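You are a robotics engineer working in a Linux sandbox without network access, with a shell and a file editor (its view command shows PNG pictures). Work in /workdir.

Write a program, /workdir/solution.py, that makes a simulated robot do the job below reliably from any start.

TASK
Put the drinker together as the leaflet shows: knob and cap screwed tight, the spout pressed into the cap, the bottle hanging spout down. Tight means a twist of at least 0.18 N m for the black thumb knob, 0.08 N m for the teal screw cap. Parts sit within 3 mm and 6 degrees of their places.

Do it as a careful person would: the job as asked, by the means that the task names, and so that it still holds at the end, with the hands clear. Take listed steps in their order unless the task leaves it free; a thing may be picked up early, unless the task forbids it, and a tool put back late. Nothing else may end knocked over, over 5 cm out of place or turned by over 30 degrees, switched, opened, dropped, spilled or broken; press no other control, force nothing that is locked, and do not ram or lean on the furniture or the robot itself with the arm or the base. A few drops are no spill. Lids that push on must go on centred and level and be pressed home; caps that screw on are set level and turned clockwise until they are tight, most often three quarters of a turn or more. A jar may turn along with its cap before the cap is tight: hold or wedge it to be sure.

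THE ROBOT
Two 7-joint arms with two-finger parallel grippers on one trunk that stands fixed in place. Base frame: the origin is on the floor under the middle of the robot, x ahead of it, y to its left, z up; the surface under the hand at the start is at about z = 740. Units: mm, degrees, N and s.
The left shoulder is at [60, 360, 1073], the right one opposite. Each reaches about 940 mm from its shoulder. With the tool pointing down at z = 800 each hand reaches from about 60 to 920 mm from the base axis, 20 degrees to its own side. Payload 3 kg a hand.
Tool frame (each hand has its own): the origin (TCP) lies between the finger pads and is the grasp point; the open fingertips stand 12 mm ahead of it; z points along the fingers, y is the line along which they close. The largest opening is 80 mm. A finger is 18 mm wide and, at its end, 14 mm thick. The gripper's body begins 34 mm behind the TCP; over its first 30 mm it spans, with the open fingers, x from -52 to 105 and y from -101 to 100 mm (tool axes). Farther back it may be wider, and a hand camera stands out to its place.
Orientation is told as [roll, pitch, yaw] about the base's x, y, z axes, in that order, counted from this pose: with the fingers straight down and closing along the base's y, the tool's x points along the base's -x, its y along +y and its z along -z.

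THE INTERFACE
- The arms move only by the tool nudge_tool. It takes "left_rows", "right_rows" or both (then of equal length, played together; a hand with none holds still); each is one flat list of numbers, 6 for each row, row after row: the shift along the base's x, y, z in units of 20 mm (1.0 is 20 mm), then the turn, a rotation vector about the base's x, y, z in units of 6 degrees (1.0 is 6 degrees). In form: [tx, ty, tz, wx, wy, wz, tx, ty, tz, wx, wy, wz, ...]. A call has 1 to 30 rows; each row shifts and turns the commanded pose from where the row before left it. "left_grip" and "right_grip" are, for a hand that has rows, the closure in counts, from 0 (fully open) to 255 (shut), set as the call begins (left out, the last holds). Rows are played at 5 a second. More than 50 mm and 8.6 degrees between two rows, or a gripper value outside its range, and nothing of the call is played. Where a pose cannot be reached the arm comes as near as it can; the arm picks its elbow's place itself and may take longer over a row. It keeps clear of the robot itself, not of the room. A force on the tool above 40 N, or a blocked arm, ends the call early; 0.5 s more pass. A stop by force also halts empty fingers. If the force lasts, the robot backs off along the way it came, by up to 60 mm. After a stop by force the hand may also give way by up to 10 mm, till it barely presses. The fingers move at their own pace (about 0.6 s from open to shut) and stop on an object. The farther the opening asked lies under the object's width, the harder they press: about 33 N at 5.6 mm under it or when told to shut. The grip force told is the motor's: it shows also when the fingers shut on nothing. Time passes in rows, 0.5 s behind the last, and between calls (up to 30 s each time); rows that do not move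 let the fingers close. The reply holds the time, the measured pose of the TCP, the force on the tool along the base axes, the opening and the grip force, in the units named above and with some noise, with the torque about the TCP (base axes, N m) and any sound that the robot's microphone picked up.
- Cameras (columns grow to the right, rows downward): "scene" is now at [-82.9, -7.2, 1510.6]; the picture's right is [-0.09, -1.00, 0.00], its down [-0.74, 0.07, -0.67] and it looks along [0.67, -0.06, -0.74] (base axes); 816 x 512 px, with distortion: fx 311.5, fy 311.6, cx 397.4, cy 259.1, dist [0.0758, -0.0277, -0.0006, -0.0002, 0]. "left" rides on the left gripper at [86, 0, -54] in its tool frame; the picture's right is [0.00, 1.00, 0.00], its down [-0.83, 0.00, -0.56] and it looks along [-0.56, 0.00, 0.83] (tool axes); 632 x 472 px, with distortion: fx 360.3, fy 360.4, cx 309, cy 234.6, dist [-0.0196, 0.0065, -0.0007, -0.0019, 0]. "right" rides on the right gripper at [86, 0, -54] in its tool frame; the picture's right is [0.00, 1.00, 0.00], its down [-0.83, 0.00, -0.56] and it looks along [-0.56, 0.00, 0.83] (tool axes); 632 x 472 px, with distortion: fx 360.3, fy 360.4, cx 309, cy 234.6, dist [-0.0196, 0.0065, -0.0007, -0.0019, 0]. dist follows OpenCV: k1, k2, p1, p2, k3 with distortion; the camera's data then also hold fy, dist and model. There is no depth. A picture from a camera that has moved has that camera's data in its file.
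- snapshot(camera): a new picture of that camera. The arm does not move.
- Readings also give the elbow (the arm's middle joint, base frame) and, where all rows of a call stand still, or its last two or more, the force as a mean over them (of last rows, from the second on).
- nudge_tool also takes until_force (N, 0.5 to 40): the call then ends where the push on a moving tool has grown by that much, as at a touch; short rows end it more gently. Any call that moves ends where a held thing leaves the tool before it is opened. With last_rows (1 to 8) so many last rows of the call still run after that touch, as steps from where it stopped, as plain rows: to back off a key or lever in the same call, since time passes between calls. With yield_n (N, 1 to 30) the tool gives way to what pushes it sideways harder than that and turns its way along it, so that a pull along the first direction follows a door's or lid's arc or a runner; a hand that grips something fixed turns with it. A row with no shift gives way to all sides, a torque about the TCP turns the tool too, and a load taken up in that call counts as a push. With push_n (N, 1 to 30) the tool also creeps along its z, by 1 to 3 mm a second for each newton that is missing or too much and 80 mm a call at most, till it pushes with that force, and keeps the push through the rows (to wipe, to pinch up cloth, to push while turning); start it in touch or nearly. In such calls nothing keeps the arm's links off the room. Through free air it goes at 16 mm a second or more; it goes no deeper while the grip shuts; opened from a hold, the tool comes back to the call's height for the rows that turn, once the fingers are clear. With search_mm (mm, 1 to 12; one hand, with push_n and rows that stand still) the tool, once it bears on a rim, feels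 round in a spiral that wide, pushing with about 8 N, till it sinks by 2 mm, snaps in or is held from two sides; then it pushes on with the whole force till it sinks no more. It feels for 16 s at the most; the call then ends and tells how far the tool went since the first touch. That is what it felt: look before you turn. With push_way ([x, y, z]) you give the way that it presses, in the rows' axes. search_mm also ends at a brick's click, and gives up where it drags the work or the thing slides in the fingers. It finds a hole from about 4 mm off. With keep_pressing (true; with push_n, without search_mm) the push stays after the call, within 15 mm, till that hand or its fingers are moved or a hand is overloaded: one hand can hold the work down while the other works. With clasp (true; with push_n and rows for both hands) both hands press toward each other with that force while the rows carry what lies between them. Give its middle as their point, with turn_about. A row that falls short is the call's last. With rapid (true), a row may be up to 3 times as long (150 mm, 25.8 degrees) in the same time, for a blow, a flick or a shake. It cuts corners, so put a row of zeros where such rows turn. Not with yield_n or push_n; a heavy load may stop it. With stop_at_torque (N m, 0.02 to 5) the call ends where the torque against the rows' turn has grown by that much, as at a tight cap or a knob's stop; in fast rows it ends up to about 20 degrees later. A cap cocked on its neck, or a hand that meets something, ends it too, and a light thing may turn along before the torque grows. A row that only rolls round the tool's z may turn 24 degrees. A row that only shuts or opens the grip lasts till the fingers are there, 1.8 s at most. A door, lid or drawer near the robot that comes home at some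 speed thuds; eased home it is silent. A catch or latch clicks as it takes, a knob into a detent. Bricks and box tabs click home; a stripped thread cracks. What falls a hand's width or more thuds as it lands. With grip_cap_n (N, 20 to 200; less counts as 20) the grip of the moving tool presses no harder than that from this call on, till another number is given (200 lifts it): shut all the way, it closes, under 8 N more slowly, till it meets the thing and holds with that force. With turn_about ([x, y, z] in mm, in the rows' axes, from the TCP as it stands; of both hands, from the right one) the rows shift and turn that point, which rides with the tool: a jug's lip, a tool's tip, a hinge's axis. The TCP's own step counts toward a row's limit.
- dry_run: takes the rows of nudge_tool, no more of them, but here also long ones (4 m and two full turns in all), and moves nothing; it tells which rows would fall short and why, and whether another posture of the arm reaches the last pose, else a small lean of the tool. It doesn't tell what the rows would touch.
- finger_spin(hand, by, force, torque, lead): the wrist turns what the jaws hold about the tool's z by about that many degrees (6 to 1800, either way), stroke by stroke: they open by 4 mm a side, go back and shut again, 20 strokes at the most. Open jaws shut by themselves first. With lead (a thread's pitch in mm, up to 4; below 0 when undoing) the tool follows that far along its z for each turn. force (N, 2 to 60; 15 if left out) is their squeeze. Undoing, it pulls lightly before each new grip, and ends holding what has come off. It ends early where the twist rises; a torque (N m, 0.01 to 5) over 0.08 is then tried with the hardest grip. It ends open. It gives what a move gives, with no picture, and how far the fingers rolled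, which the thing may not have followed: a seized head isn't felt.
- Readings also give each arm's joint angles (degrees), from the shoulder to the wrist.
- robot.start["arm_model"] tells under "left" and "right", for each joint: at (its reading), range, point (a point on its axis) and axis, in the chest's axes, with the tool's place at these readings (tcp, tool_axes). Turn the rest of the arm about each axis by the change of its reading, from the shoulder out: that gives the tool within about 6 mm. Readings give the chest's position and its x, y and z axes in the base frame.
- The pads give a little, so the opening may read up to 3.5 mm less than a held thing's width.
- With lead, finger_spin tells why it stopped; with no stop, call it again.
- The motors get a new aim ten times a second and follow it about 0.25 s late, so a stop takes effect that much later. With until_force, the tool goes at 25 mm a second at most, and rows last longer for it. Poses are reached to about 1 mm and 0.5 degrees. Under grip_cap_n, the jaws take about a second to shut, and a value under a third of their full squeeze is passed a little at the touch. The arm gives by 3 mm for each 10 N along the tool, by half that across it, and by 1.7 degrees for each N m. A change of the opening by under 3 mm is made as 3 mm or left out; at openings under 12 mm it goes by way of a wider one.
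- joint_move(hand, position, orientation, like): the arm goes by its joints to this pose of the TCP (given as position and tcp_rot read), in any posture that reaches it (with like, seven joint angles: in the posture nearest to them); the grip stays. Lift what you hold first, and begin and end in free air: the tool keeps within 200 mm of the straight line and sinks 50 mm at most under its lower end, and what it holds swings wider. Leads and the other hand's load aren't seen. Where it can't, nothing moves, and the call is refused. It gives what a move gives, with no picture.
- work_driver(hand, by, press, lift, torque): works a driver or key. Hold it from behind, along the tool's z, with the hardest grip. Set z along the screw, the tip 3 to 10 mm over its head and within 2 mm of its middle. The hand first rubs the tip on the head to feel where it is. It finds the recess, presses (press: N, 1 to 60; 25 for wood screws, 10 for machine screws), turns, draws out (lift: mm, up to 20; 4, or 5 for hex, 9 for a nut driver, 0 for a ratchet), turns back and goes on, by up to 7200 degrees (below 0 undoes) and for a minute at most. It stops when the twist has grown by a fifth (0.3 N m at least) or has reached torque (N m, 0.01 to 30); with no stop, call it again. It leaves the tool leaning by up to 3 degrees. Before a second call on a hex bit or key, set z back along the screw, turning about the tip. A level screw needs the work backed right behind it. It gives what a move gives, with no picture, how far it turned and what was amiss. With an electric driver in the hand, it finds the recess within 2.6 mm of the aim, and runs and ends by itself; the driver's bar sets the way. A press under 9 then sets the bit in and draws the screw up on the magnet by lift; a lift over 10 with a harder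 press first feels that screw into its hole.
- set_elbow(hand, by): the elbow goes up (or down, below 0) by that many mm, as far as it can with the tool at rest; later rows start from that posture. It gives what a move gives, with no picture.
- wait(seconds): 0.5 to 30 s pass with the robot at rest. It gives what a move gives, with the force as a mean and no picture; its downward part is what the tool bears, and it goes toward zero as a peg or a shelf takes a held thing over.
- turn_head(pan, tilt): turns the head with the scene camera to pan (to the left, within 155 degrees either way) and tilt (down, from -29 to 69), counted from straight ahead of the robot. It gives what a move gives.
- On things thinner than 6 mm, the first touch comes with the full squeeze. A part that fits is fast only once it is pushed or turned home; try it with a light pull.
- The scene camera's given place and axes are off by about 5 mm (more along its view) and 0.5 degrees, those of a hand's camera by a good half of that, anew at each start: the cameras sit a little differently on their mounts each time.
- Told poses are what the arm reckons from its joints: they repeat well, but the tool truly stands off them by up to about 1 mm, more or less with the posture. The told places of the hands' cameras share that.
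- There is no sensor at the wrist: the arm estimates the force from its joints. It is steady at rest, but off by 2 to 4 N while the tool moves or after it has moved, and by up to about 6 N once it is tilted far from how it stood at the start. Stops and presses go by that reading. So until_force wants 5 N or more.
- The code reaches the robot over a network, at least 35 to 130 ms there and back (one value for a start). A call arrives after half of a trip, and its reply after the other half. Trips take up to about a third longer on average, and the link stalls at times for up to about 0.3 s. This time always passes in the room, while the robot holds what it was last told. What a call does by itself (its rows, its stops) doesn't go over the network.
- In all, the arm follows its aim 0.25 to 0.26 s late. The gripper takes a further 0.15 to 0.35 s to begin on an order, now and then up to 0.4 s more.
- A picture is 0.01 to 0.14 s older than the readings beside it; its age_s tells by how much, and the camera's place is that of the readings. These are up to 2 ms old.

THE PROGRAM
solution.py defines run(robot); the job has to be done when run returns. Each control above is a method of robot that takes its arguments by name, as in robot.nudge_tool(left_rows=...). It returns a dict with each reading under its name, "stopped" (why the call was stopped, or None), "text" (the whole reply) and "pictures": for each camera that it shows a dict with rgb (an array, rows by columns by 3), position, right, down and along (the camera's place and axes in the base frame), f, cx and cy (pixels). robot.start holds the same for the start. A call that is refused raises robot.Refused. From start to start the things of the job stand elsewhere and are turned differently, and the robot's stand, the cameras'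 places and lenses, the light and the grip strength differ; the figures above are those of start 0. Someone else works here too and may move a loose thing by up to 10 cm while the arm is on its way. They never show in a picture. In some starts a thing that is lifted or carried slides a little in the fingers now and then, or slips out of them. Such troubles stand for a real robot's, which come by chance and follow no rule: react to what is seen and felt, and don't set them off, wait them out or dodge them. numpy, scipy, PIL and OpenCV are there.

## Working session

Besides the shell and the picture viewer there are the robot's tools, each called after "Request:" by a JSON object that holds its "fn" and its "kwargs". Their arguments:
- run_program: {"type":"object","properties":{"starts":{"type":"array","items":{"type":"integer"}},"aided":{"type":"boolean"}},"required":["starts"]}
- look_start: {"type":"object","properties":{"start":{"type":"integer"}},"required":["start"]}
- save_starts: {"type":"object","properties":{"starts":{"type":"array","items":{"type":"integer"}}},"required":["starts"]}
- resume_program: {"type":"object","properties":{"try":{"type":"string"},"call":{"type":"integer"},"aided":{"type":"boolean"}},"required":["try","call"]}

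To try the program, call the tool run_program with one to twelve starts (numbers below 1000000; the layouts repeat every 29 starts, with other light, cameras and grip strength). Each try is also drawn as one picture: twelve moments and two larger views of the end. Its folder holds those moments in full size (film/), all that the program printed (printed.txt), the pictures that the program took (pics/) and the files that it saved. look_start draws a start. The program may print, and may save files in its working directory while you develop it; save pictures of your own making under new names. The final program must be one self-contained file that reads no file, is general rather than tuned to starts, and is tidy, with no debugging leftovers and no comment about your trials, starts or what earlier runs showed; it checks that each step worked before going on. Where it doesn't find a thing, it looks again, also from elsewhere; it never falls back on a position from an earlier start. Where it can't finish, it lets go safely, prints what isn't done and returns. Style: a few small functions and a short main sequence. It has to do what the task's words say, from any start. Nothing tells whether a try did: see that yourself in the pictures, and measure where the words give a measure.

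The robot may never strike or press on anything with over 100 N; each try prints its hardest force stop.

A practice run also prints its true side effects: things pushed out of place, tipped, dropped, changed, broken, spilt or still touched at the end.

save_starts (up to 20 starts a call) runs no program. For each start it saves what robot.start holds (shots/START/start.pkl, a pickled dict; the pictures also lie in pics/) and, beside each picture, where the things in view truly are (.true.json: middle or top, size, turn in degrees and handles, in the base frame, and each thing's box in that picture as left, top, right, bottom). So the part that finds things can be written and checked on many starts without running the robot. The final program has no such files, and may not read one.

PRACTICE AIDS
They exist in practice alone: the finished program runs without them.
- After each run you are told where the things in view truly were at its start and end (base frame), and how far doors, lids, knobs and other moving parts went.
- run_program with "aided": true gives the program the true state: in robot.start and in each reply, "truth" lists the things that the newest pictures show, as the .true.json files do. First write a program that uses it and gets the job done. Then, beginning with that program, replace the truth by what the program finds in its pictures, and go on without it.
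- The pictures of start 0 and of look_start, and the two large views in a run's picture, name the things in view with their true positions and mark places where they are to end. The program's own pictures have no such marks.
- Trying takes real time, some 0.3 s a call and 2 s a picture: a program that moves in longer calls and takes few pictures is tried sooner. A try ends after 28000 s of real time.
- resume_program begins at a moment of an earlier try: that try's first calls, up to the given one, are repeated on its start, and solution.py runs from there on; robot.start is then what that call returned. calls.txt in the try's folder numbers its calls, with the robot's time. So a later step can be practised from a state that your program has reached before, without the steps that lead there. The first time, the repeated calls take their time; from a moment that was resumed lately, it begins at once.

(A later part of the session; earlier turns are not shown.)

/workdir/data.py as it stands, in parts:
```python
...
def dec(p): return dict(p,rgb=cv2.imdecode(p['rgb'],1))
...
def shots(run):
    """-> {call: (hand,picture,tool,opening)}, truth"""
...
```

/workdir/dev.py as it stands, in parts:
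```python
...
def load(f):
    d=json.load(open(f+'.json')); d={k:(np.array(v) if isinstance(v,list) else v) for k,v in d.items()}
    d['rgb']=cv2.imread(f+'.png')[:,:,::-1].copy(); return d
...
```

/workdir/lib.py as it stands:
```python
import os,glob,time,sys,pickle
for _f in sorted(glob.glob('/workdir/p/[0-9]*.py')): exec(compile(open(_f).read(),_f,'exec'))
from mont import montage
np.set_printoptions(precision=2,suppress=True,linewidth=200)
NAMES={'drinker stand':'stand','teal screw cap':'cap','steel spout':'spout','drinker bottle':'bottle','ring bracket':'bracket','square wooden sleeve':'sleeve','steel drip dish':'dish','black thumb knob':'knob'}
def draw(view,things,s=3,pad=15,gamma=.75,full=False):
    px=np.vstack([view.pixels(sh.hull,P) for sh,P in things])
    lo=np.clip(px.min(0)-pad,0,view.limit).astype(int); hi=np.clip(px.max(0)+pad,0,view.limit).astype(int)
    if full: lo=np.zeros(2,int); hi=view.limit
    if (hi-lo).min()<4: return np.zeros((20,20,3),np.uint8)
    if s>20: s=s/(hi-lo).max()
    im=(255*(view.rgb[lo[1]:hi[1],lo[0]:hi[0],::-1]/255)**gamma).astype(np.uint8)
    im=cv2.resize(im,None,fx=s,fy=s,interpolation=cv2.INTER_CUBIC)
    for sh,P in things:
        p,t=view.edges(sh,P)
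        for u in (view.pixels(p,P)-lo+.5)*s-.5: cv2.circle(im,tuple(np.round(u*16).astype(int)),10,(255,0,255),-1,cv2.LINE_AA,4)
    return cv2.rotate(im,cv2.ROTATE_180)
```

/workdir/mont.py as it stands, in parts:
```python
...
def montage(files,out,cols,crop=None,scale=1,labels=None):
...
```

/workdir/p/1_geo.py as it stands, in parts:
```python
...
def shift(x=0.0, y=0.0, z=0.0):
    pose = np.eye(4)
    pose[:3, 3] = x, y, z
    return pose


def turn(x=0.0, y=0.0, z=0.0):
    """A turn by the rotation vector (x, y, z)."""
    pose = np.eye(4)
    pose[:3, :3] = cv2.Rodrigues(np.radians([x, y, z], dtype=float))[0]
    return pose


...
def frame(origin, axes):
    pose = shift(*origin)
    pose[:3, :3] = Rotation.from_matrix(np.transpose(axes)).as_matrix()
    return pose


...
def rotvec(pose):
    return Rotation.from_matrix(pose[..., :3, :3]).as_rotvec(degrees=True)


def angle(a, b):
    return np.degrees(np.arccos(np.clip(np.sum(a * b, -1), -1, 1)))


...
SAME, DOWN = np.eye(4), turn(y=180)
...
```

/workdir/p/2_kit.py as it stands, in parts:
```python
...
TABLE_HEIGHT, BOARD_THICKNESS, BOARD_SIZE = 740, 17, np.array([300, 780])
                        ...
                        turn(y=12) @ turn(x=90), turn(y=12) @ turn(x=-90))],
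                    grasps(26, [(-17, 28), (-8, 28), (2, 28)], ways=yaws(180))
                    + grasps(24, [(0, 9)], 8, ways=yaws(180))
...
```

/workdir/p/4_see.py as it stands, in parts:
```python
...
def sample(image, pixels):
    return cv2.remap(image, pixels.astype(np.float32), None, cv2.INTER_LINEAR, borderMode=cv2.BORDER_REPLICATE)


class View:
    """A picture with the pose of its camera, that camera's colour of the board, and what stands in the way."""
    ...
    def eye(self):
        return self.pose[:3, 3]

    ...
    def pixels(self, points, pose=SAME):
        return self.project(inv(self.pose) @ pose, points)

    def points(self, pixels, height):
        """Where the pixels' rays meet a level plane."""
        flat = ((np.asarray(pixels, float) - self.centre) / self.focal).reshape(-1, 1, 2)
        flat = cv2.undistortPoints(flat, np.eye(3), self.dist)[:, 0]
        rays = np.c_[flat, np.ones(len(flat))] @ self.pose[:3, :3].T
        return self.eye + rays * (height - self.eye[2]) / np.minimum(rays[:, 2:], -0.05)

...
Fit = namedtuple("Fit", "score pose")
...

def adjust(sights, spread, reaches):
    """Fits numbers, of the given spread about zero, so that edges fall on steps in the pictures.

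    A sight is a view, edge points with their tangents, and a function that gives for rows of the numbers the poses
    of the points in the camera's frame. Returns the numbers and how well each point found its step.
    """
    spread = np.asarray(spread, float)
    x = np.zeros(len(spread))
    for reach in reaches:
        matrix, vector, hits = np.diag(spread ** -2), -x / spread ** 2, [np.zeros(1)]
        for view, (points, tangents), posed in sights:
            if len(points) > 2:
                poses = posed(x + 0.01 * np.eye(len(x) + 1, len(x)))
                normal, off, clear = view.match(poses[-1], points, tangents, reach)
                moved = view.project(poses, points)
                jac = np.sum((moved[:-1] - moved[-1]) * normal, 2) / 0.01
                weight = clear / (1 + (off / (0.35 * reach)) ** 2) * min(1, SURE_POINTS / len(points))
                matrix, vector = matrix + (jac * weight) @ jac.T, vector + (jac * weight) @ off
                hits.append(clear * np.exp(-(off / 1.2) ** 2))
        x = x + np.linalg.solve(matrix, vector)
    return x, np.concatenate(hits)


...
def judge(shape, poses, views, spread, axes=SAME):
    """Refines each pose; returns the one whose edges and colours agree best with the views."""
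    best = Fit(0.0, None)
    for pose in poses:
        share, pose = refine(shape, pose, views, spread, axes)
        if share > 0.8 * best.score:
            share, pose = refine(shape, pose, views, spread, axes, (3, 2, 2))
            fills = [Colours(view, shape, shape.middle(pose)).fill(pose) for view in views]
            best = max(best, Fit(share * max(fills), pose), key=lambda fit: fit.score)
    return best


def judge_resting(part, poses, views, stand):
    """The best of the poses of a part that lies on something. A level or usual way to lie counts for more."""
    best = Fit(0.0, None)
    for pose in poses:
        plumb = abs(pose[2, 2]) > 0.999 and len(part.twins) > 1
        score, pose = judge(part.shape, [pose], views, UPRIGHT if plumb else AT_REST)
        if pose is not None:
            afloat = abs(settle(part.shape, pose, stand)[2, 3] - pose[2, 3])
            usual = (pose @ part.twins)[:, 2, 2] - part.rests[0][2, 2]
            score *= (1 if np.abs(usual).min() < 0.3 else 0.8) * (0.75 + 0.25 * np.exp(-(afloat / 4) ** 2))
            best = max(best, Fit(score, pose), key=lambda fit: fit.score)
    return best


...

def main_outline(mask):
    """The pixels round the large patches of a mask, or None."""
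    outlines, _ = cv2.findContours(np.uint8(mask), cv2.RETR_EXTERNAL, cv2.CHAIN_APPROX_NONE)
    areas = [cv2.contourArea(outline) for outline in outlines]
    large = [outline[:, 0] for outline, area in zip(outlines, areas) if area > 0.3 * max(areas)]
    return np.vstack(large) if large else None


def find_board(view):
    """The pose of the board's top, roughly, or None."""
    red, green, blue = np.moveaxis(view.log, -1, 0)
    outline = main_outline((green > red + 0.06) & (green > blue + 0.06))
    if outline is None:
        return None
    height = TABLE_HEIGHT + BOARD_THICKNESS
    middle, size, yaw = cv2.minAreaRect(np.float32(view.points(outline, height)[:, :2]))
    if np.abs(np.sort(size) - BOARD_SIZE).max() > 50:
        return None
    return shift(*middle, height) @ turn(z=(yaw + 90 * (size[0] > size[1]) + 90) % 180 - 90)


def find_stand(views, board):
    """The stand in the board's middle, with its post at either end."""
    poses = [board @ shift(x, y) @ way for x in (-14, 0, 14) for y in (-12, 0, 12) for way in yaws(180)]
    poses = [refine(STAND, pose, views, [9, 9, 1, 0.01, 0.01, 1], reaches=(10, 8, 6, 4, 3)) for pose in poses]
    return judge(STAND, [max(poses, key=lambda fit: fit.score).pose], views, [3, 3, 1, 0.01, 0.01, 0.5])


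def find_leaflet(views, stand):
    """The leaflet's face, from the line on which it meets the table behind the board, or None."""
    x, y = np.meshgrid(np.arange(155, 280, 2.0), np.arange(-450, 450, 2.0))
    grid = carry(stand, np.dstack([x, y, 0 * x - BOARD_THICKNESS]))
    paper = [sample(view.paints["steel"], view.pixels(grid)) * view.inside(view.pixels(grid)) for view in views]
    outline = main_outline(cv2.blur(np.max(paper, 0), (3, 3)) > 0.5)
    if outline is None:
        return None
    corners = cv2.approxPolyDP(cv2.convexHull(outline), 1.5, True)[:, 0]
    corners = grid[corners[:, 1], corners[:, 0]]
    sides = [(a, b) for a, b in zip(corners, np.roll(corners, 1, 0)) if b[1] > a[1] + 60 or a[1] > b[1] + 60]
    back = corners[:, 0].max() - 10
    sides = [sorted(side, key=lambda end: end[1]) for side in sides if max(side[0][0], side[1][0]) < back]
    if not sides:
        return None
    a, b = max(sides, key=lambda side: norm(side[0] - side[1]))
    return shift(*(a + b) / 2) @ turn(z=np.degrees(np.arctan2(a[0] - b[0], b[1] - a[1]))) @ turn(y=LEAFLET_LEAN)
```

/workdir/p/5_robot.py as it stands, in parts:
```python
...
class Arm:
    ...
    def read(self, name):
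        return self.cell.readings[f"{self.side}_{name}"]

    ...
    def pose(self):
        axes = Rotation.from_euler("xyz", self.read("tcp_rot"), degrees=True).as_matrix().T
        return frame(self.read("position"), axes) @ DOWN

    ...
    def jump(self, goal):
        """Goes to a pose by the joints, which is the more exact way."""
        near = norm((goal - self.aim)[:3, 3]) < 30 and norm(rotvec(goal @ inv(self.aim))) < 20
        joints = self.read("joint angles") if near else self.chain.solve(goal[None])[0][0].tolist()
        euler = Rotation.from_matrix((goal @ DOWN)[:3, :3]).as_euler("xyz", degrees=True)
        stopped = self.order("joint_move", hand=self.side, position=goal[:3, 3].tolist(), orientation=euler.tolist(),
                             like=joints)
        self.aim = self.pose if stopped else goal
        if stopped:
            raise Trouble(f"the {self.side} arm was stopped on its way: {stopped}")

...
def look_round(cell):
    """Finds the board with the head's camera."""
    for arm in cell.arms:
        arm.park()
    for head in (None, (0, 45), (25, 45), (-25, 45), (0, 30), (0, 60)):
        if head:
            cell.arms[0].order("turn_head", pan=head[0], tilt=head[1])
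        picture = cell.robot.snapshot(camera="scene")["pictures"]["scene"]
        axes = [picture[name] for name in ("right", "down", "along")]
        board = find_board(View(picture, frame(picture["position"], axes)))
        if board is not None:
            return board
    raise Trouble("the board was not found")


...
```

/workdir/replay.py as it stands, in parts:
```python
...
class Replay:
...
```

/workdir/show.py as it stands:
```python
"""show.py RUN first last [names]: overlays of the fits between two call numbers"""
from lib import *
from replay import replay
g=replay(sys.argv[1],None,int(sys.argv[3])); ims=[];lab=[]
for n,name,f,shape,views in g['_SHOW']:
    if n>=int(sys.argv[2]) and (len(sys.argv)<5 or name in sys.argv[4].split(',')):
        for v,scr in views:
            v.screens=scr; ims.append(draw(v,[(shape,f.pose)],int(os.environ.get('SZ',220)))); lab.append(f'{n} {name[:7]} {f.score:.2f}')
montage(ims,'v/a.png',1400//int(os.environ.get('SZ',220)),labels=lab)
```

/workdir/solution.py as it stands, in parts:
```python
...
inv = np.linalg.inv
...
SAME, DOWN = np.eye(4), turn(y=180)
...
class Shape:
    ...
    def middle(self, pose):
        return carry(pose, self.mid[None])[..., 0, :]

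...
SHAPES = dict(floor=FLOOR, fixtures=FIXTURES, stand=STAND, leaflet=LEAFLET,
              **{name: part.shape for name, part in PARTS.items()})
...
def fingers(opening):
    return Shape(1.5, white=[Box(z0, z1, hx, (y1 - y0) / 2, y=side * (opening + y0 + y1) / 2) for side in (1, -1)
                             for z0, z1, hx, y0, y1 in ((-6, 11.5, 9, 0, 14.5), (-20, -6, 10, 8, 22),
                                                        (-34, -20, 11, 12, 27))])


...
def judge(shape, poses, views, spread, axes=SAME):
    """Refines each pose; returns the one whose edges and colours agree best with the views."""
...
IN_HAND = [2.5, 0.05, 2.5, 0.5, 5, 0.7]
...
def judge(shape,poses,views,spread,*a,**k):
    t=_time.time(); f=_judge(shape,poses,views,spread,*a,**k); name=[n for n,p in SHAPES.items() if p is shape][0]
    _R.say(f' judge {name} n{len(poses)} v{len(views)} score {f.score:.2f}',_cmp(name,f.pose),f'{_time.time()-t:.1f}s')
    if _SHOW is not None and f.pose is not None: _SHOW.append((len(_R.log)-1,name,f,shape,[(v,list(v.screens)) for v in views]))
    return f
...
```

View /workdir/v/b.png

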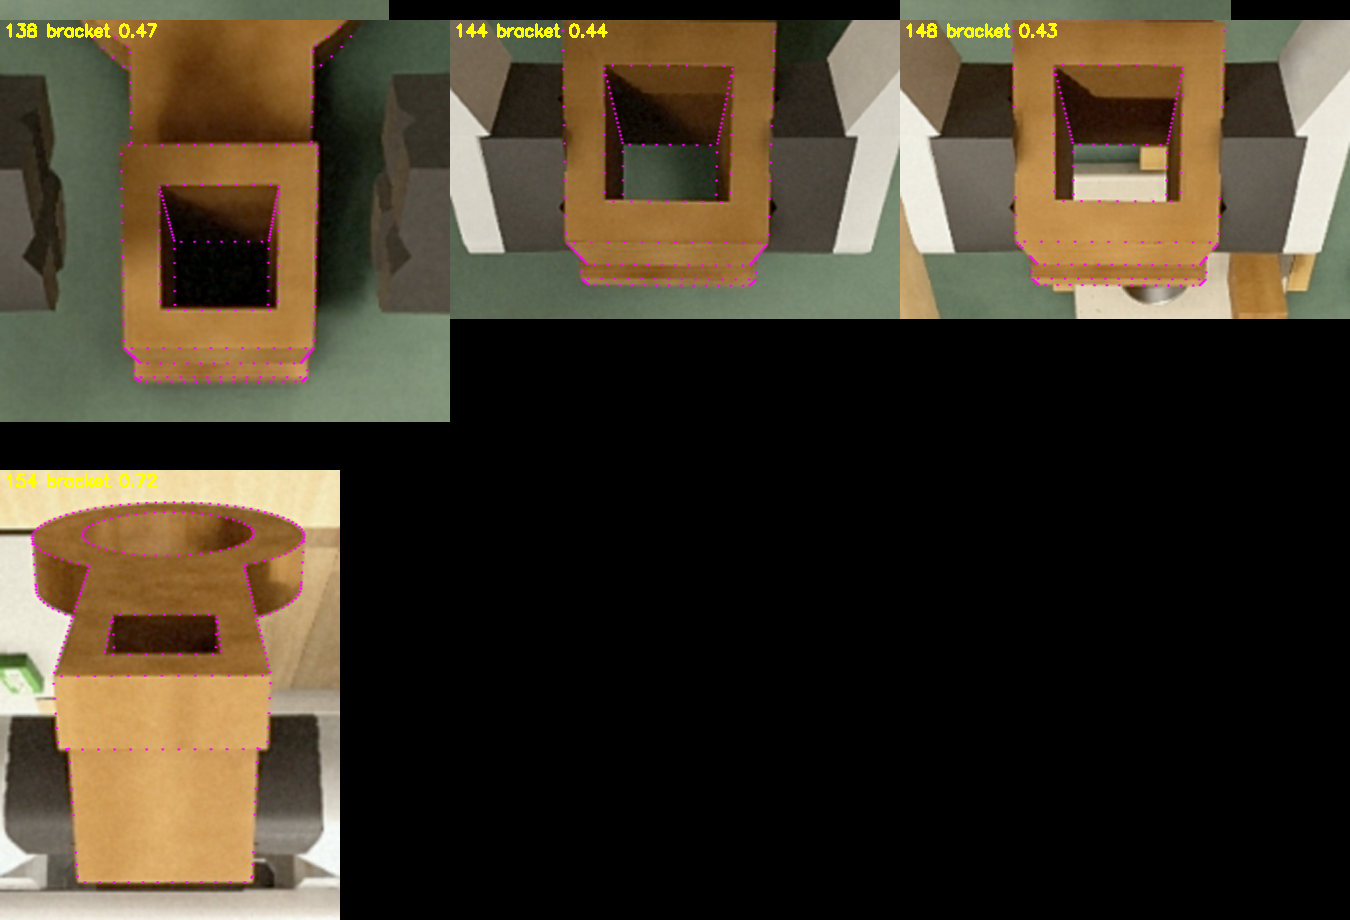

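```bash
cd /workdir && sed -i 's/grasps(26, \[(-17, 28), (-8, 28), (2, 28)\]/grasps(28, [(-17, 28), (-8, 28), (2, 28)]/' p/2_kit.py && python3 - <<'EOF'
from data import *
S,T=shots('runs/015_start28'); ims=[]
for i,s in list(S.items())[:2]:
    p=s[1]; v=View(p,frame(p['position'],[p[k] for k in('right','down','along')]))
    red, green, blue = np.moveaxis(v.log, -1, 0)
    m=(green > red + 0.06) & (green > blue + 0.06); o=main_outline(m)
    print(cv2.minAreaRect(np.float32(v.points(o,757)[:, :2])))
    im=v.rgb[...,::-1].astype(np.uint8).copy(); ims.append(im.copy()); im[m]=(255,0,255); im[o[:,1],o[:,0]]=(0,255,255); ims.append(im)
cv2.imwrite('v/a.png',np.hstack(ims[:2]))
EOF
```

```text
((548.95166015625, -95.02993774414062), (350.0673828125, 776.5130004882812), 0.6074056029319763)
((550.3330078125, -95.90750122070312), (352.6263732910156, 775.700927734375), 0.5591235160827637)
```

View /workdir/v/a.png

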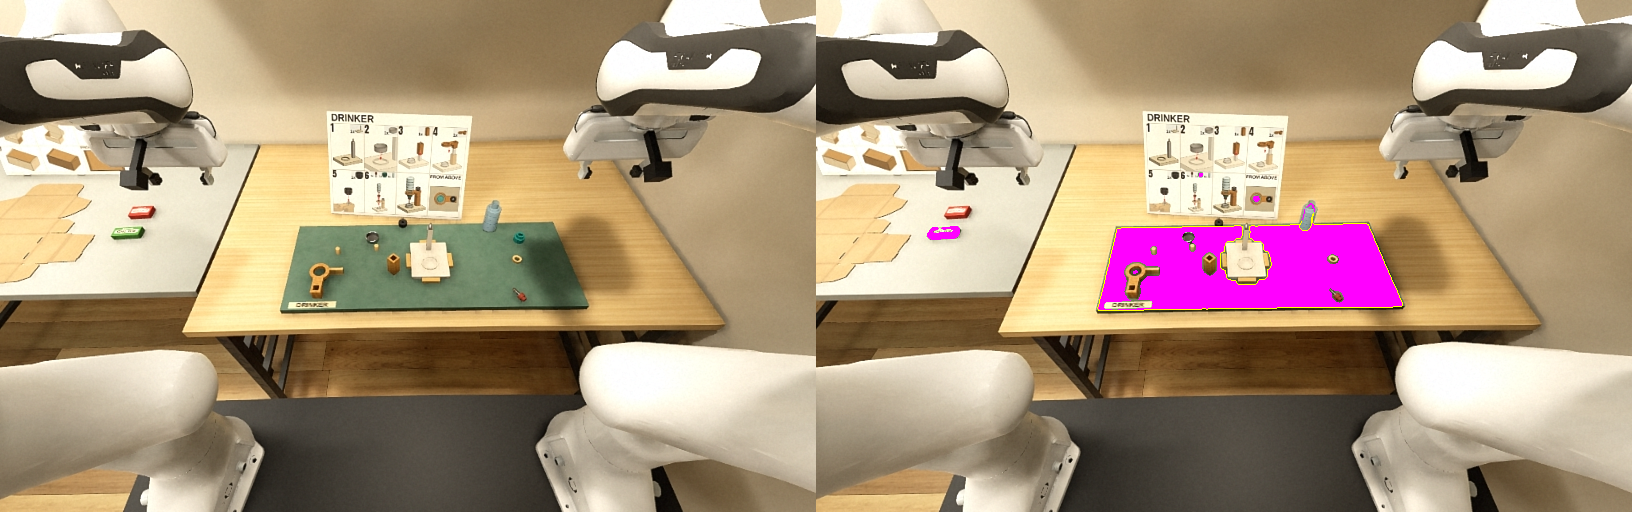

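```bash
cd /workdir && python3 - <<'EOF'
s=open('p/4_see.py').read()
a=s.index('def main_outline'); b=s.index('def find_stand')
s=s[:a]+'''def find_board(view):
    """Roughly, the pose of the board's top: where a rectangle of its size covers most green."""
    red, green, blue = np.moveaxis(view.log, -1, 0)
    mask = np.float32((green > red + 0.06) & (green > blue + 0.06))
    grid = np.stack(np.meshgrid(np.arange(-500, 500, 4.0), np.arange(-800, 800, 4.0), 0), -1)[:, :, 0]
    fits = []
    for yaw in range(-25, 26):
        place = shift(600, 0, TABLE_HEIGHT + BOARD_THICKNESS) @ turn(z=yaw)
        shares = cv2.blur(sample(mask, view.pixels(grid, place)), (BOARD_SIZE // 4).tolist())
        _, share, _, (column, row) = cv2.minMaxLoc(shares)
        fits.append(Fit(share, place @ shift(*grid[row, column])))
    return best_of(fits)


'''+s[b:]
s=s.replace('''    outline = main_outline(cv2.blur(np.max(paper, 0), (3, 3)) > 0.5)
    if outline is None:
        return None
    corners = cv2.approxPolyDP(cv2.convexHull(outline), 1.5, True)[:, 0]
''','''    paper = np.uint8(cv2.blur(np.max(paper, 0), (3, 3)) > 0.5)
    outlines, _ = cv2.findContours(paper, cv2.RETR_EXTERNAL, cv2.CHAIN_APPROX_NONE)
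    areas = [cv2.contourArea(outline) for outline in outlines]
    large = [outline for outline, area in zip(outlines, areas) if area > 0.3 * max(areas)]
    if not large:
        return None
    corners = cv2.approxPolyDP(cv2.convexHull(np.vstack(large)), 1.5, True)[:, 0]
''')
s=s.replace('''def adjust(sights''','''def best_of(fits):
    return max(fits, key=lambda fit: fit.score)


def adjust(sights''')
s=s.replace('best = max(best, Fit(share * max(fills), pose), key=lambda fit: fit.score)','best = best_of([best, Fit(share * max(fills), pose)])')
s=s.replace('best = max(best, Fit(score, pose), key=lambda fit: fit.score)','best = best_of([best, Fit(score, pose)])')
s=s.replace('[max(poses, key=lambda fit: fit.score).pose]','[best_of(poses).pose]')
open('p/4_see.py','w').write(s)
s=open('p/5_robot.py').read()
s=s.replace('''        board = find_board(View(picture, frame(picture["position"], axes)))
        if board is not None:
''','''        share, board = find_board(View(picture, frame(picture["position"], axes)))
        if share > 0.7:
''')
s=s.replace('''        euler = Rotation.from_matrix((goal @ DOWN)[:3, :3]).as_euler("xyz", degrees=True)
''','''        euler = roll_pitch_yaw(goal @ DOWN)
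''').replace('orientation=euler.tolist()','orientation=euler')
open('p/5_robot.py','w').write(s)
s=open('p/1_geo.py').read()
s=s.replace('''def angle(a, b)''','''def roll_pitch_yaw(pose):
    yaw = np.degrees(np.arctan2(pose[1, 0], pose[0, 0]))
    rest = turn(z=-yaw) @ pose
    return [*np.degrees(np.arctan2([-rest[1, 2], -rest[2, 0]], [rest[1, 1], rest[0, 0]])).tolist(), float(yaw)]


def angle(a, b)''')
open('p/1_geo.py','w').write(s)
EOF
python3 - <<'EOF'
from data import *
for _ in range(3):
    R=Rotation.random(); P=np.eye(4); P[:3,:3]=R.as_matrix(); print(roll_pitch_yaw(P),R.as_euler('xyz',degrees=True))
P=turn(z=40)@turn(y=90)@turn(x=10); print(np.abs(Rotation.from_euler('xyz',roll_pitch_yaw(P),degrees=True).as_matrix()-P[:3,:3]).max())
for run in sorted(glob.glob('runs/01[45]_*'))+sorted(glob.glob('runs/009_*')):
    try: S,T=shots(run)
    except Exception as e: continue
    ps=[s[1] for s in S.values() if s[0]=='scene']
    if not ps: continue
    p=ps[0]; v=View(p,frame(p['position'],[p[k] for k in('right','down','along')])); t=time.time(); sc,P=find_board(v)
    print(run[5:],f'{sc:.2f}',(P[:3,3]-T['stand']['centre'])[:2],f'{rotvec(P)[2]:.0f} {time.time()-t:.1f}s')
EOF
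```

```text
[155.2959337572318, 23.45193920668217, -129.28275204653974] [ 155.3    23.45 -129.28]
[148.20986698077104, 44.505975881573136, 157.61139128744713] [148.21  44.51 157.61]
[33.72658593599197, -57.53856807798412, 33.4271218620932] [ 33.73 -57.54  33.43]
2.220446049250313e-16
014_start58 0.82 [-8.44  7.38] 1 0.3s
014_start59 0.80 [-7.76 -2.53] -1 0.3s
014_start60 0.83 [-1.  2.] 0 0.3s
014_start62 0.80 [-13.   0.] 0 0.4s
014_start64 0.86 [-9.  2.] 0 0.4s
014_start68 0.83 [-15.  -2.] 0 0.5s
014_start71 0.87 [1. 4.] 0 0.4s
014_start77 0.82 [ 1.71 -1.32] 1 0.5s
014_start78 0.80 [-7.  2.] 0 0.3s
014_start79 0.84 [  1. -10.] 0 0.3s
014_start82 0.78 [-5. -4.] 0 0.3s
014_start83 0.83 [7. 2.] 0 0.3s
015_start0 0.81 [-1. -4.] 0 0.3s
015_start28 0.83 [ 2.69 -7.31] 1 0.3s
015_start30 0.83 [5. 0.] 0 0.3s
015_start32 0.81 [-17.  -2.] 0 0.4s
```

```bash
cd /workdir && python3 - <<'EOF'
s=open('p/4_see.py').read()
s=s.replace('''        place = shift(600, 0, TABLE_HEIGHT + BOARD_THICKNESS) @ turn(z=yaw)
        shares = cv2.blur(sample(mask, view.pixels(grid, place)), (BOARD_SIZE // 4).tolist())
        _, share, _, (column, row) = cv2.minMaxLoc(shares)
        fits.append(Fit(share, place @ shift(*grid[row, column])))
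''','''        place = shift(600, 0, TABLE_HEIGHT + BOARD_THICKNESS / 2) @ turn(z=yaw)
        shares = cv2.blur(sample(mask, view.pixels(grid, place)), (BOARD_SIZE // 4).tolist())
        _, share, _, (column, row) = cv2.minMaxLoc(cv2.blur(shares, (7, 7)))
        fits.append(Fit(share, place @ shift(*grid[row, column, :2], BOARD_THICKNESS / 2)))
''')
open('p/4_see.py','w').write(s)
s=open('p/5_robot.py').read()
s=s.replace('if share > 0.7:','if share > 0.68:')
open('p/5_robot.py','w').write(s)
EOF
python3 - <<'EOF'
from data import *
for run in sorted(glob.glob('runs/01[45]_*')):
    S,T=shots(run)
    p=[s[1] for s in S.values() if s[0]=='scene'][0]; v=View(p,frame(p['position'],[p[k] for k in('right','down','along')])); t=time.time(); sc,P=find_board(v)
    print(run[5:],f'{sc:.2f}',(P[:3,3]-T['stand']['centre'])[:2],f'{rotvec(P)[2]:.0f}',end=' | ')
EOF
echo; grep -v "snapshot\|wait {" runs/015_start32/trace.txt | cut -c1-250 | grep -n -A22 "in hand dish" | sed -n 1,32p; SZ=340 python3 show.py runs/015_start0 52 118 stand,dish,sleeve >/dev/null 2>&1
```

```text
014_start58 0.81 [-1.  4.] 0 | 014_start59 0.78 [-3.76 -2.6 ] -1 | 014_start60 0.81 [7.21 2.35] -1 | 014_start62 0.80 [-5.  4.] 0 | 014_start64 0.84 [-2.59  0.25] -1 | 014_start68 0.82 [-7.  2.] 0 | 014_start71 0.86 [9. 4.] 0 | 014_start77 0.80 [ 9. -4.] 0 | 014_start78 0.79 [1. 6.] 0 | 014_start79 0.82 [  9. -10.] 0 | 014_start82 0.77 [3. 0.] 0 | 014_start83 0.82 [15.  2.] 0 | 015_start0 0.79 [ 7. -4.] 0 | 015_start28 0.81 [ 9. -6.] 0 | 015_start30 0.81 [13.  0.] 0 | 015_start32 0.81 [-9. -2.] 0 | 
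118: in hand dish: origin [ 1.9 -0.  16.3] change [-1.5 -0.   0.7] turn [ 0.1 -0.2 -0.1]
119-   #63 117s nudge l [538.7 148.6 891.1] [  0.1 -15.2 -46.1] F [-0.3 -0.3 -1.2] M [-0.16, -0.03, -0.02] op 37.6  
120-   #64 118s joint l [555.3  10.7 891.7] [  0.3 -14.9 -45.3] F [ 0.1 -0.3 -1.2] M [-0.08, 0.02, 0.0] op 37.5  
121-   #65 119s joint l [555.   11.  810.4] [  0.3 -15.  -45.3] F [-0.1 -0.5 -0.4] M [-0.09, 0.01, 0.09] op 37.4  
122- judge dish n8 v1 score 0.34 err [ 2.2 -2.1 -1.3] tilt 1/1 at [555.  11. 802.] 0.3s
123: in hand dish: origin [ 1.2  0.  17. ] change [-0.7  0.   0.7] turn [-0.1 -0.7  0. ]
124- judge stand n1 v1 score 0.35 err [-0.4  0.7  0.8] tilt 0/0 at [573.  10. 814.] 0.1s
125-   #68 122s joint l [554.9  12.6 807.3] [  0.1 -14.  -44.8] F [ 1.  -0.8 -0.3] M [-0.02, 0.08, 0.07] op 37.4  
126- judge dish n8 v1 score 0.35 err [ 2.  -2.7 -1. ] tilt 0/0 at [555.  13. 799.] 0.3s
127: in hand dish: origin [ 1.2  0.  16.9] change [ 0.  0. -0.] turn [-0. -0.  0.]
128- judge stand n1 v1 score 0.35 err [-0.6  0.7  0.7] tilt 0/0 at [573.  10. 814.] 0.1s
129-   #71 124s joint l [554.9  12.3 807.5] [  0.1 -14.  -44.8] F [ 0.7 -0.8 -0.4] M [-0.03, 0.07, 0.08] op 37.4  
130-   #72 126s nudge l [554.6  12.3 789.7] [  0.1 -14.  -44.8] F [ 0.5 -0.3  0.1] M [-0.03, 0.2, 0.01] op 37.4 {'until_force': 6} stopped in row 9 (left hand): the force on the tool changed by as much as was asked; the commanded pose now lies on the row
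131-   #73 128s nudge l [554.5  12.3 789.7] [  0.1 -14.  -44.8] F [ 0.2 -0.2  0.2] M [-0.06, 0.16, 0.01] op 49.4 {'left_grip': 98} 
132-   #74 129s nudge l [554.3  12.7 819.1] [  0.1 -14.  -44.8] F [ 0.8 -0.1 -0.9] M [-0.02, 0.17, -0.09] op 49.4  
133- judge dish n2 v1 score 0.29 err [ 0.9 -1.3 -0.9] tilt 6/6 at [555.  12. 780.] 0.2s
134-   #77 131s nudge l [554.   12.8 891.1] [  0.1 -14.  -44.8] F [ 2.  -0.1 -1. ] M [-0.06, 0.2, -0.07] op 49.4  
135-   #78 134s joint l [ 611.3  189.6 1143.5] [-0.2 21.9 -0.1] F [ 0.3 -1.6  0.1] M [0.17, 0.02, -0.07] op 49.4  
136-   #81 138s joint r [ 610.9 -170.5 1143.8] [ 0.  21.8  0.1] F [ 0.2  1.  -0.5] M [0.27, 0.0, -0.03] op 70.0  
137- judge bracket n1 v2 score 0.58 err [ 0.3 -0.3 -1.2] tilt 17/18 at [647. 248. 766.] 0.4s
138- judge sleeve n1 v2 score 0.61 err [ 0.5  0.4 -2.1] tilt 0/0 at [716. 201. 785.] 0.1s
139- judge bottle n1 v2 score 0.58 err [-0.2 -1.  -0.5] tilt 0/0 at [ 628. -274.  807.] 0.1s
140- judge knob n1 v2 score 0.42 err [-0.4  0.2 -1.1] tilt 1/0 at [537. 214. 765.] 0.1s
141- judge cap n1 v2 score 0.67 err [ 0.2 -0.1 -1.2] tilt 1/0 at [639. -88. 769.] 0.1s
142- judge spout n1 v2 score 0.50 err [ 0.3 -1.4  0.3] tilt 94/90 at [428. -84. 765.] 0.1s
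143-   #84 142s joint r [ 519.2 -395.3 1106.9] [-0.1 -0.2  0. ] F [ 0.   0.3 -1.6] M [0.14, 0.05, 0.02] op 70.0  
144-   #85 144s joint l [698.  230.  928.6] [ -0.1   5.1 -60.2] F [ 0.7 -1.   0. ] M [0.12, 0.1, -0.04] op 49.4  
145-   #88 149s joint l [697.4 170.9 928.6] [ 0.1  4.8 59.9] F [1.1 0.5 0. ] M [0.0, 0.25, 0.09] op 49.4  
146- judge sleeve n1 v2 score 0.64 err [-0.2  0.2 -0.1] tilt 0/0 at [716. 201. 785.] 0.1s
147- judge sleeve n1 v2 score 0.64 err [-0.2  0.2 -0.1] tilt 0/0 at [716. 201. 785.] 0.1s
148- judge sleeve n1 v2 score 0.64 err [-0.2  0.2 -0.1] tilt 0/0 at [716. 201. 785.] 0.1s
149- judge sleeve n1 v2 score 0.64 err [-0.2  0.2 -0.1] tilt 0/0 at [716. 201. 785.] 0.1s
```

```bash
cd /workdir && SZ=460 python3 show.py runs/015_start32 54 77 dish >/dev/null 2>&1
```

```text
(no output)
```

View /workdir/v/a.png

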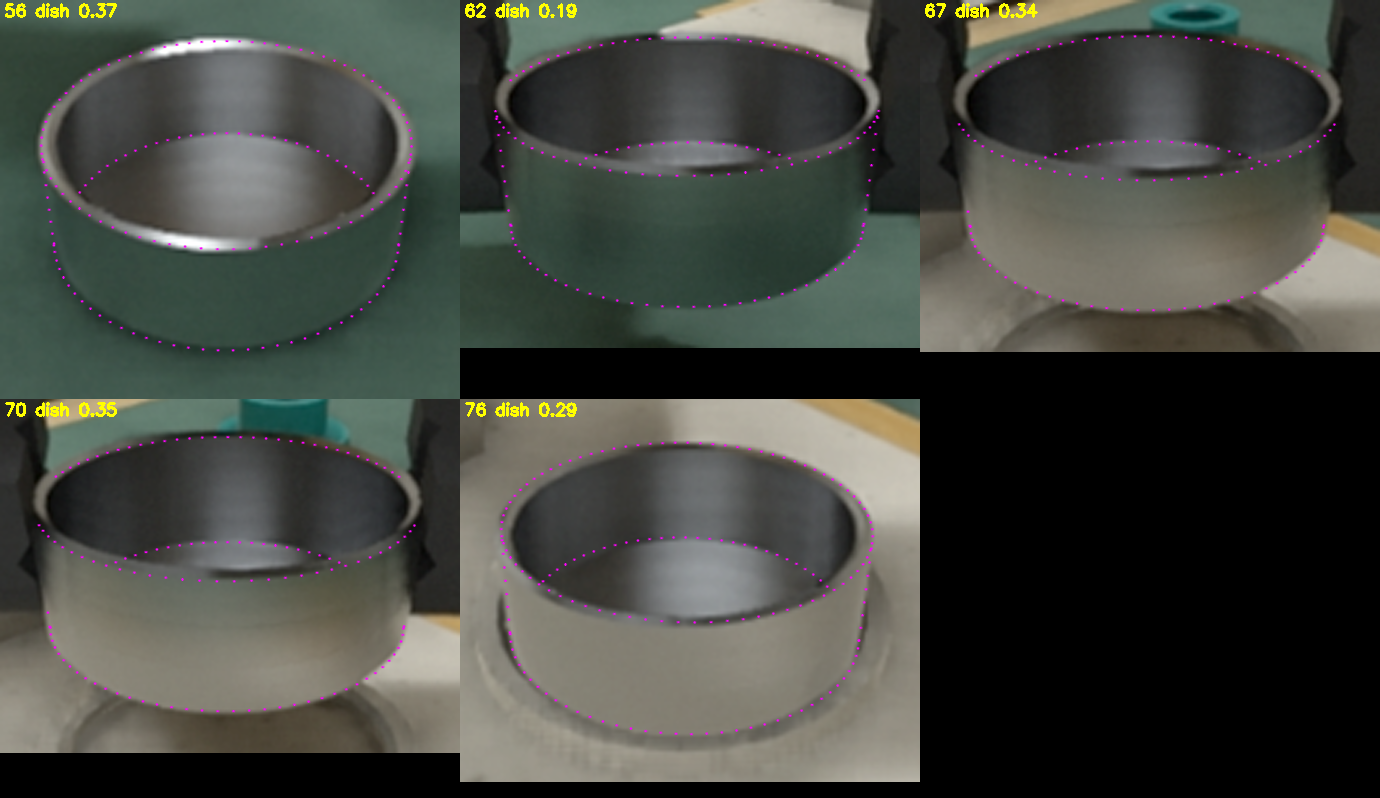

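```bash
cd /workdir && cat > t27.py <<'EOF'
"""collects in-hand views: t27.py runs..."""
import sys,pickle,os,numpy as np,warnings; warnings.simplefilter('ignore')
from replay import Replay,Done
def collect(run):
    run=os.path.abspath(run); g={'__name__':'sol'}; exec(compile(open(run+'/solution.py').read(),'s','exec'),g); out=[]; first={}
    ins=g['inspect']; ci=g['close_in']
    def close_in(arm,*a,**k):
        r=ci(arm,*a,**k); first[arm.side]=arm.grasp.pose.copy(); return r
    def inspect(arm,view):
        R=g['_R']; k=len(R.log)-1; t=g['_true'](arm.load)
        out.append(dict(run=run[-11:],call=k,name=arm.load,pic=R.log[k][2]['pictures'][arm.side],pose=view.pose,green=view.green,tool=arm.pose,opening=arm.read('opening'),prior=first[arm.side],width=arm.grasp.width,truth=t))
        return ins(arm,view)
    g['inspect'],g['close_in']=inspect,close_in
    cwd=os.getcwd(); os.makedirs('/tmp/rp%d'%os.getpid(),exist_ok=True); os.chdir('/tmp/rp%d'%os.getpid())
    try: g['run'](Replay(run))
    except Done: pass
    os.chdir(cwd); pickle.dump(out,open(run+'/inhand.pkl','wb'))
for r in sys.argv[1:]:
    if not os.path.exists(r+'/inhand.pkl'): collect(r)
EOF
ls -d runs/015_start{0,30,32} | xargs -P2 -n1 python3 t27.py > /dev/null 2>&1
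cat > t28.py <<'EOF'
"""in-hand benchmark: t28.py name [code]"""
from data import *
name=sys.argv[1]; GROW=0; 
if len(sys.argv)>2: exec(sys.argv[2])
E=[]; ims=[]
for f in sorted(glob.glob('runs/*/inhand.pkl')):
    for d in pickle.load(open(f,'rb')):
        if d['name']!=name: continue
        v=View(dec(d['pic']),d['pose'],d['green'],[(fingers(round(d['opening']+GROW)),d['tool'])]); P0=d['tool']@inv(d['prior']); sh=SHAPES[name]
        pad,inside=d['tool']@shift(z=3),shift(z=-3)@inv(d['prior'])
        slides=[SAME, shift(z=4), shift(z=-4), shift(z=9), shift(x=5), shift(x=-5), turn(y=12), turn(y=-12)]
        sc,P=judge(sh,[pad@s@inside for s in slides],[v],IN_HAND,d['tool']); e=(sh.middle(P)-sh.middle(P0))@d['tool'][:3,:3]; r=rotvec(inv(d['tool'])@P@d['prior'])
        E.append(np.r_[e,r]); print(d['run'],d['call'],f'{sc:.2f}',e.round(1),r.round(1),'prior err',(sh.middle(P0)-d['truth']['centre']).round(1),'fit err',(sh.middle(P)-d['truth']['centre']).round(1)); ims.append(draw(v,[(sh,P)],340))
print('rms',np.sqrt(np.mean(np.square(E),0))); montage(ims[:16],'v/a.png',4)
EOF
python3 t28.py dish; python3 t28.py dish "GROW=4"; python3 t28.py dish "GROW=4;SHAPES['dish']=Shape(1.5, [Round(1.5, 13.7, 18.1)], steel=[Round(0.5, 13.7, 19.5)])"
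```

```text
/015_start0 62 0.35 [-0.9 -0.   0.5] [ 0.1 -1.   0.1] prior err [ 0.5 -0.9 -0.7] fit err [ 0.7 -1.6 -1.4]
/015_start0 67 0.32 [-1.5 -0.   0.9] [-0.3 -1.4 -0.1] prior err [-0.8 -0.9  0. ] fit err [-1.6 -1.8 -1.2]
/015_start0 70 0.30 [-1.7 -0.   1. ] [-0.3 -1.5 -0.1] prior err [-0.9 -0.1 -0.7] fit err [-1.8 -1.  -2.1]
015_start30 62 0.31 [-1.8  0.   1.1] [-0.2 -1.7 -0.1] prior err [-0.1  0.2 -0.3] fit err [-0.8 -1.1 -1.8]
015_start30 67 0.32 [-2.   0.   1.1] [-0.3 -1.8 -0.2] prior err [-0.2  0.6 -0.9] fit err [-1.3 -0.5 -2.5]
015_start30 70 0.31 [-1.9  0.   1.1] [-0.3 -1.8 -0.2] prior err [-0.2  0.4 -0.5] fit err [-1.3 -0.7 -2.1]
015_start32 62 0.22 [-1.5  0.   0.7] [ 0.1 -0.2 -0.1] prior err [ 0.7 -1.3 -0.6] fit err [ 1.8 -2.4 -0.9]
015_start32 67 0.38 [-2.1  0.   1.4] [ 0.1 -0.8 -0. ] prior err [ 0.6 -0.4 -0.5] fit err [ 2.2 -2.1 -1.3]
015_start32 70 0.41 [-2.   0.   1.4] [ 0.  -0.8 -0. ] prior err [ 0.4 -1.1 -0.2] fit err [ 2.  -2.7 -1. ]
rms [1.75 0.01 1.04 0.22 1.33 0.12]
/015_start0 62 0.38 [-2.6  0.   1. ] [0.1 0.3 0.1] prior err [ 0.5 -0.9 -0.7] fit err [ 1.1 -3.  -2.3]
/015_start0 67 0.33 [-1.7 -0.   1. ] [-0.3 -1.5 -0.2] prior err [-0.8 -0.9  0. ] fit err [-1.7 -1.9 -1.4]
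/015_start0 70 0.31 [-1.8 -0.   1. ] [-0.3 -1.6 -0.1] prior err [-0.9 -0.1 -0.7] fit err [-1.9 -1.1 -2.2]
015_start30 62 0.33 [-2.   0.   1.2] [-0.2 -1.9 -0.1] prior err [-0.1  0.2 -0.3] fit err [-0.9 -1.2 -2. ]
015_start30 67 0.33 [-2.1  0.   1.2] [-0.3 -1.9 -0.2] prior err [-0.2  0.6 -0.9] fit err [-1.4 -0.6 -2.7]
015_start30 70 0.32 [-2.1  0.   1.2] [-0.3 -1.9 -0.2] prior err [-0.2  0.4 -0.5] fit err [-1.3 -0.8 -2.2]
015_start32 62 0.21 [-1.3 -0.   0.5] [ 0.2 -0.2 -0.1] prior err [ 0.7 -1.3 -0.6] fit err [ 1.6 -2.3 -0.8]
015_start32 67 0.34 [-2.   0.   1.4] [ 0.1 -0.8 -0. ] prior err [ 0.6 -0.4 -0.5] fit err [ 2.2 -2.  -1.3]
015_start32 70 0.38 [-2.   0.   1.4] [ 0.  -0.8 -0. ] prior err [ 0.4 -1.1 -0.2] fit err [ 2.  -2.7 -1. ]
rms [2.   0.01 1.12 0.22 1.37 0.12]
/015_start0 62 0.39 [-0.6 -0.   0.3] [ 0.2 -0.9  0.1] prior err [ 0.5 -0.9 -0.7] fit err [ 0.6 -1.3 -1.1]
/015_start0 67 0.33 [-1.  -0.   0.6] [-0.2 -1.3 -0.1] prior err [-0.8 -0.9  0. ] fit err [-1.3 -1.5 -0.8]
/015_start0 70 0.31 [-1.2 -0.   0.7] [-0.1 -1.4 -0.1] prior err [-0.9 -0.1 -0.7] fit err [-1.5 -0.7 -1.6]
015_start30 62 0.33 [-1.3 -0.   0.8] [-0.2 -1.6 -0.1] prior err [-0.1  0.2 -0.3] fit err [-0.6 -0.7 -1.4]
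015_start30 67 0.33 [-1.5 -0.   0.8] [-0.3 -1.7 -0.2] prior err [-0.2  0.6 -0.9] fit err [-1.  -0.3 -2.1]
015_start30 70 0.31 [-1.6  0.   0.8] [-0.3 -1.8 -0.2] prior err [-0.2  0.4 -0.5] fit err [-1.1 -0.5 -1.7]
015_start32 62 0.25 [-0.6 -0.  -0.3] [ 0.1 -0.6 -0. ] prior err [ 0.7 -1.3 -0.6] fit err [ 1.  -1.7 -0.2]
015_start32 67 0.34 [-0.6  0.  -0. ] [-0.  -0.7  0. ] prior err [ 0.6 -0.4 -0.5] fit err [ 1.  -0.8 -0.3]
015_start32 70 0.38 [-0.6 -0.  -0.1] [ 0.1 -0.9 -0. ] prior err [ 0.4 -1.1 -0.2] fit err [ 0.8 -1.5  0. ]
rms [1.07 0.01 0.57 0.19 1.29 0.11]
```

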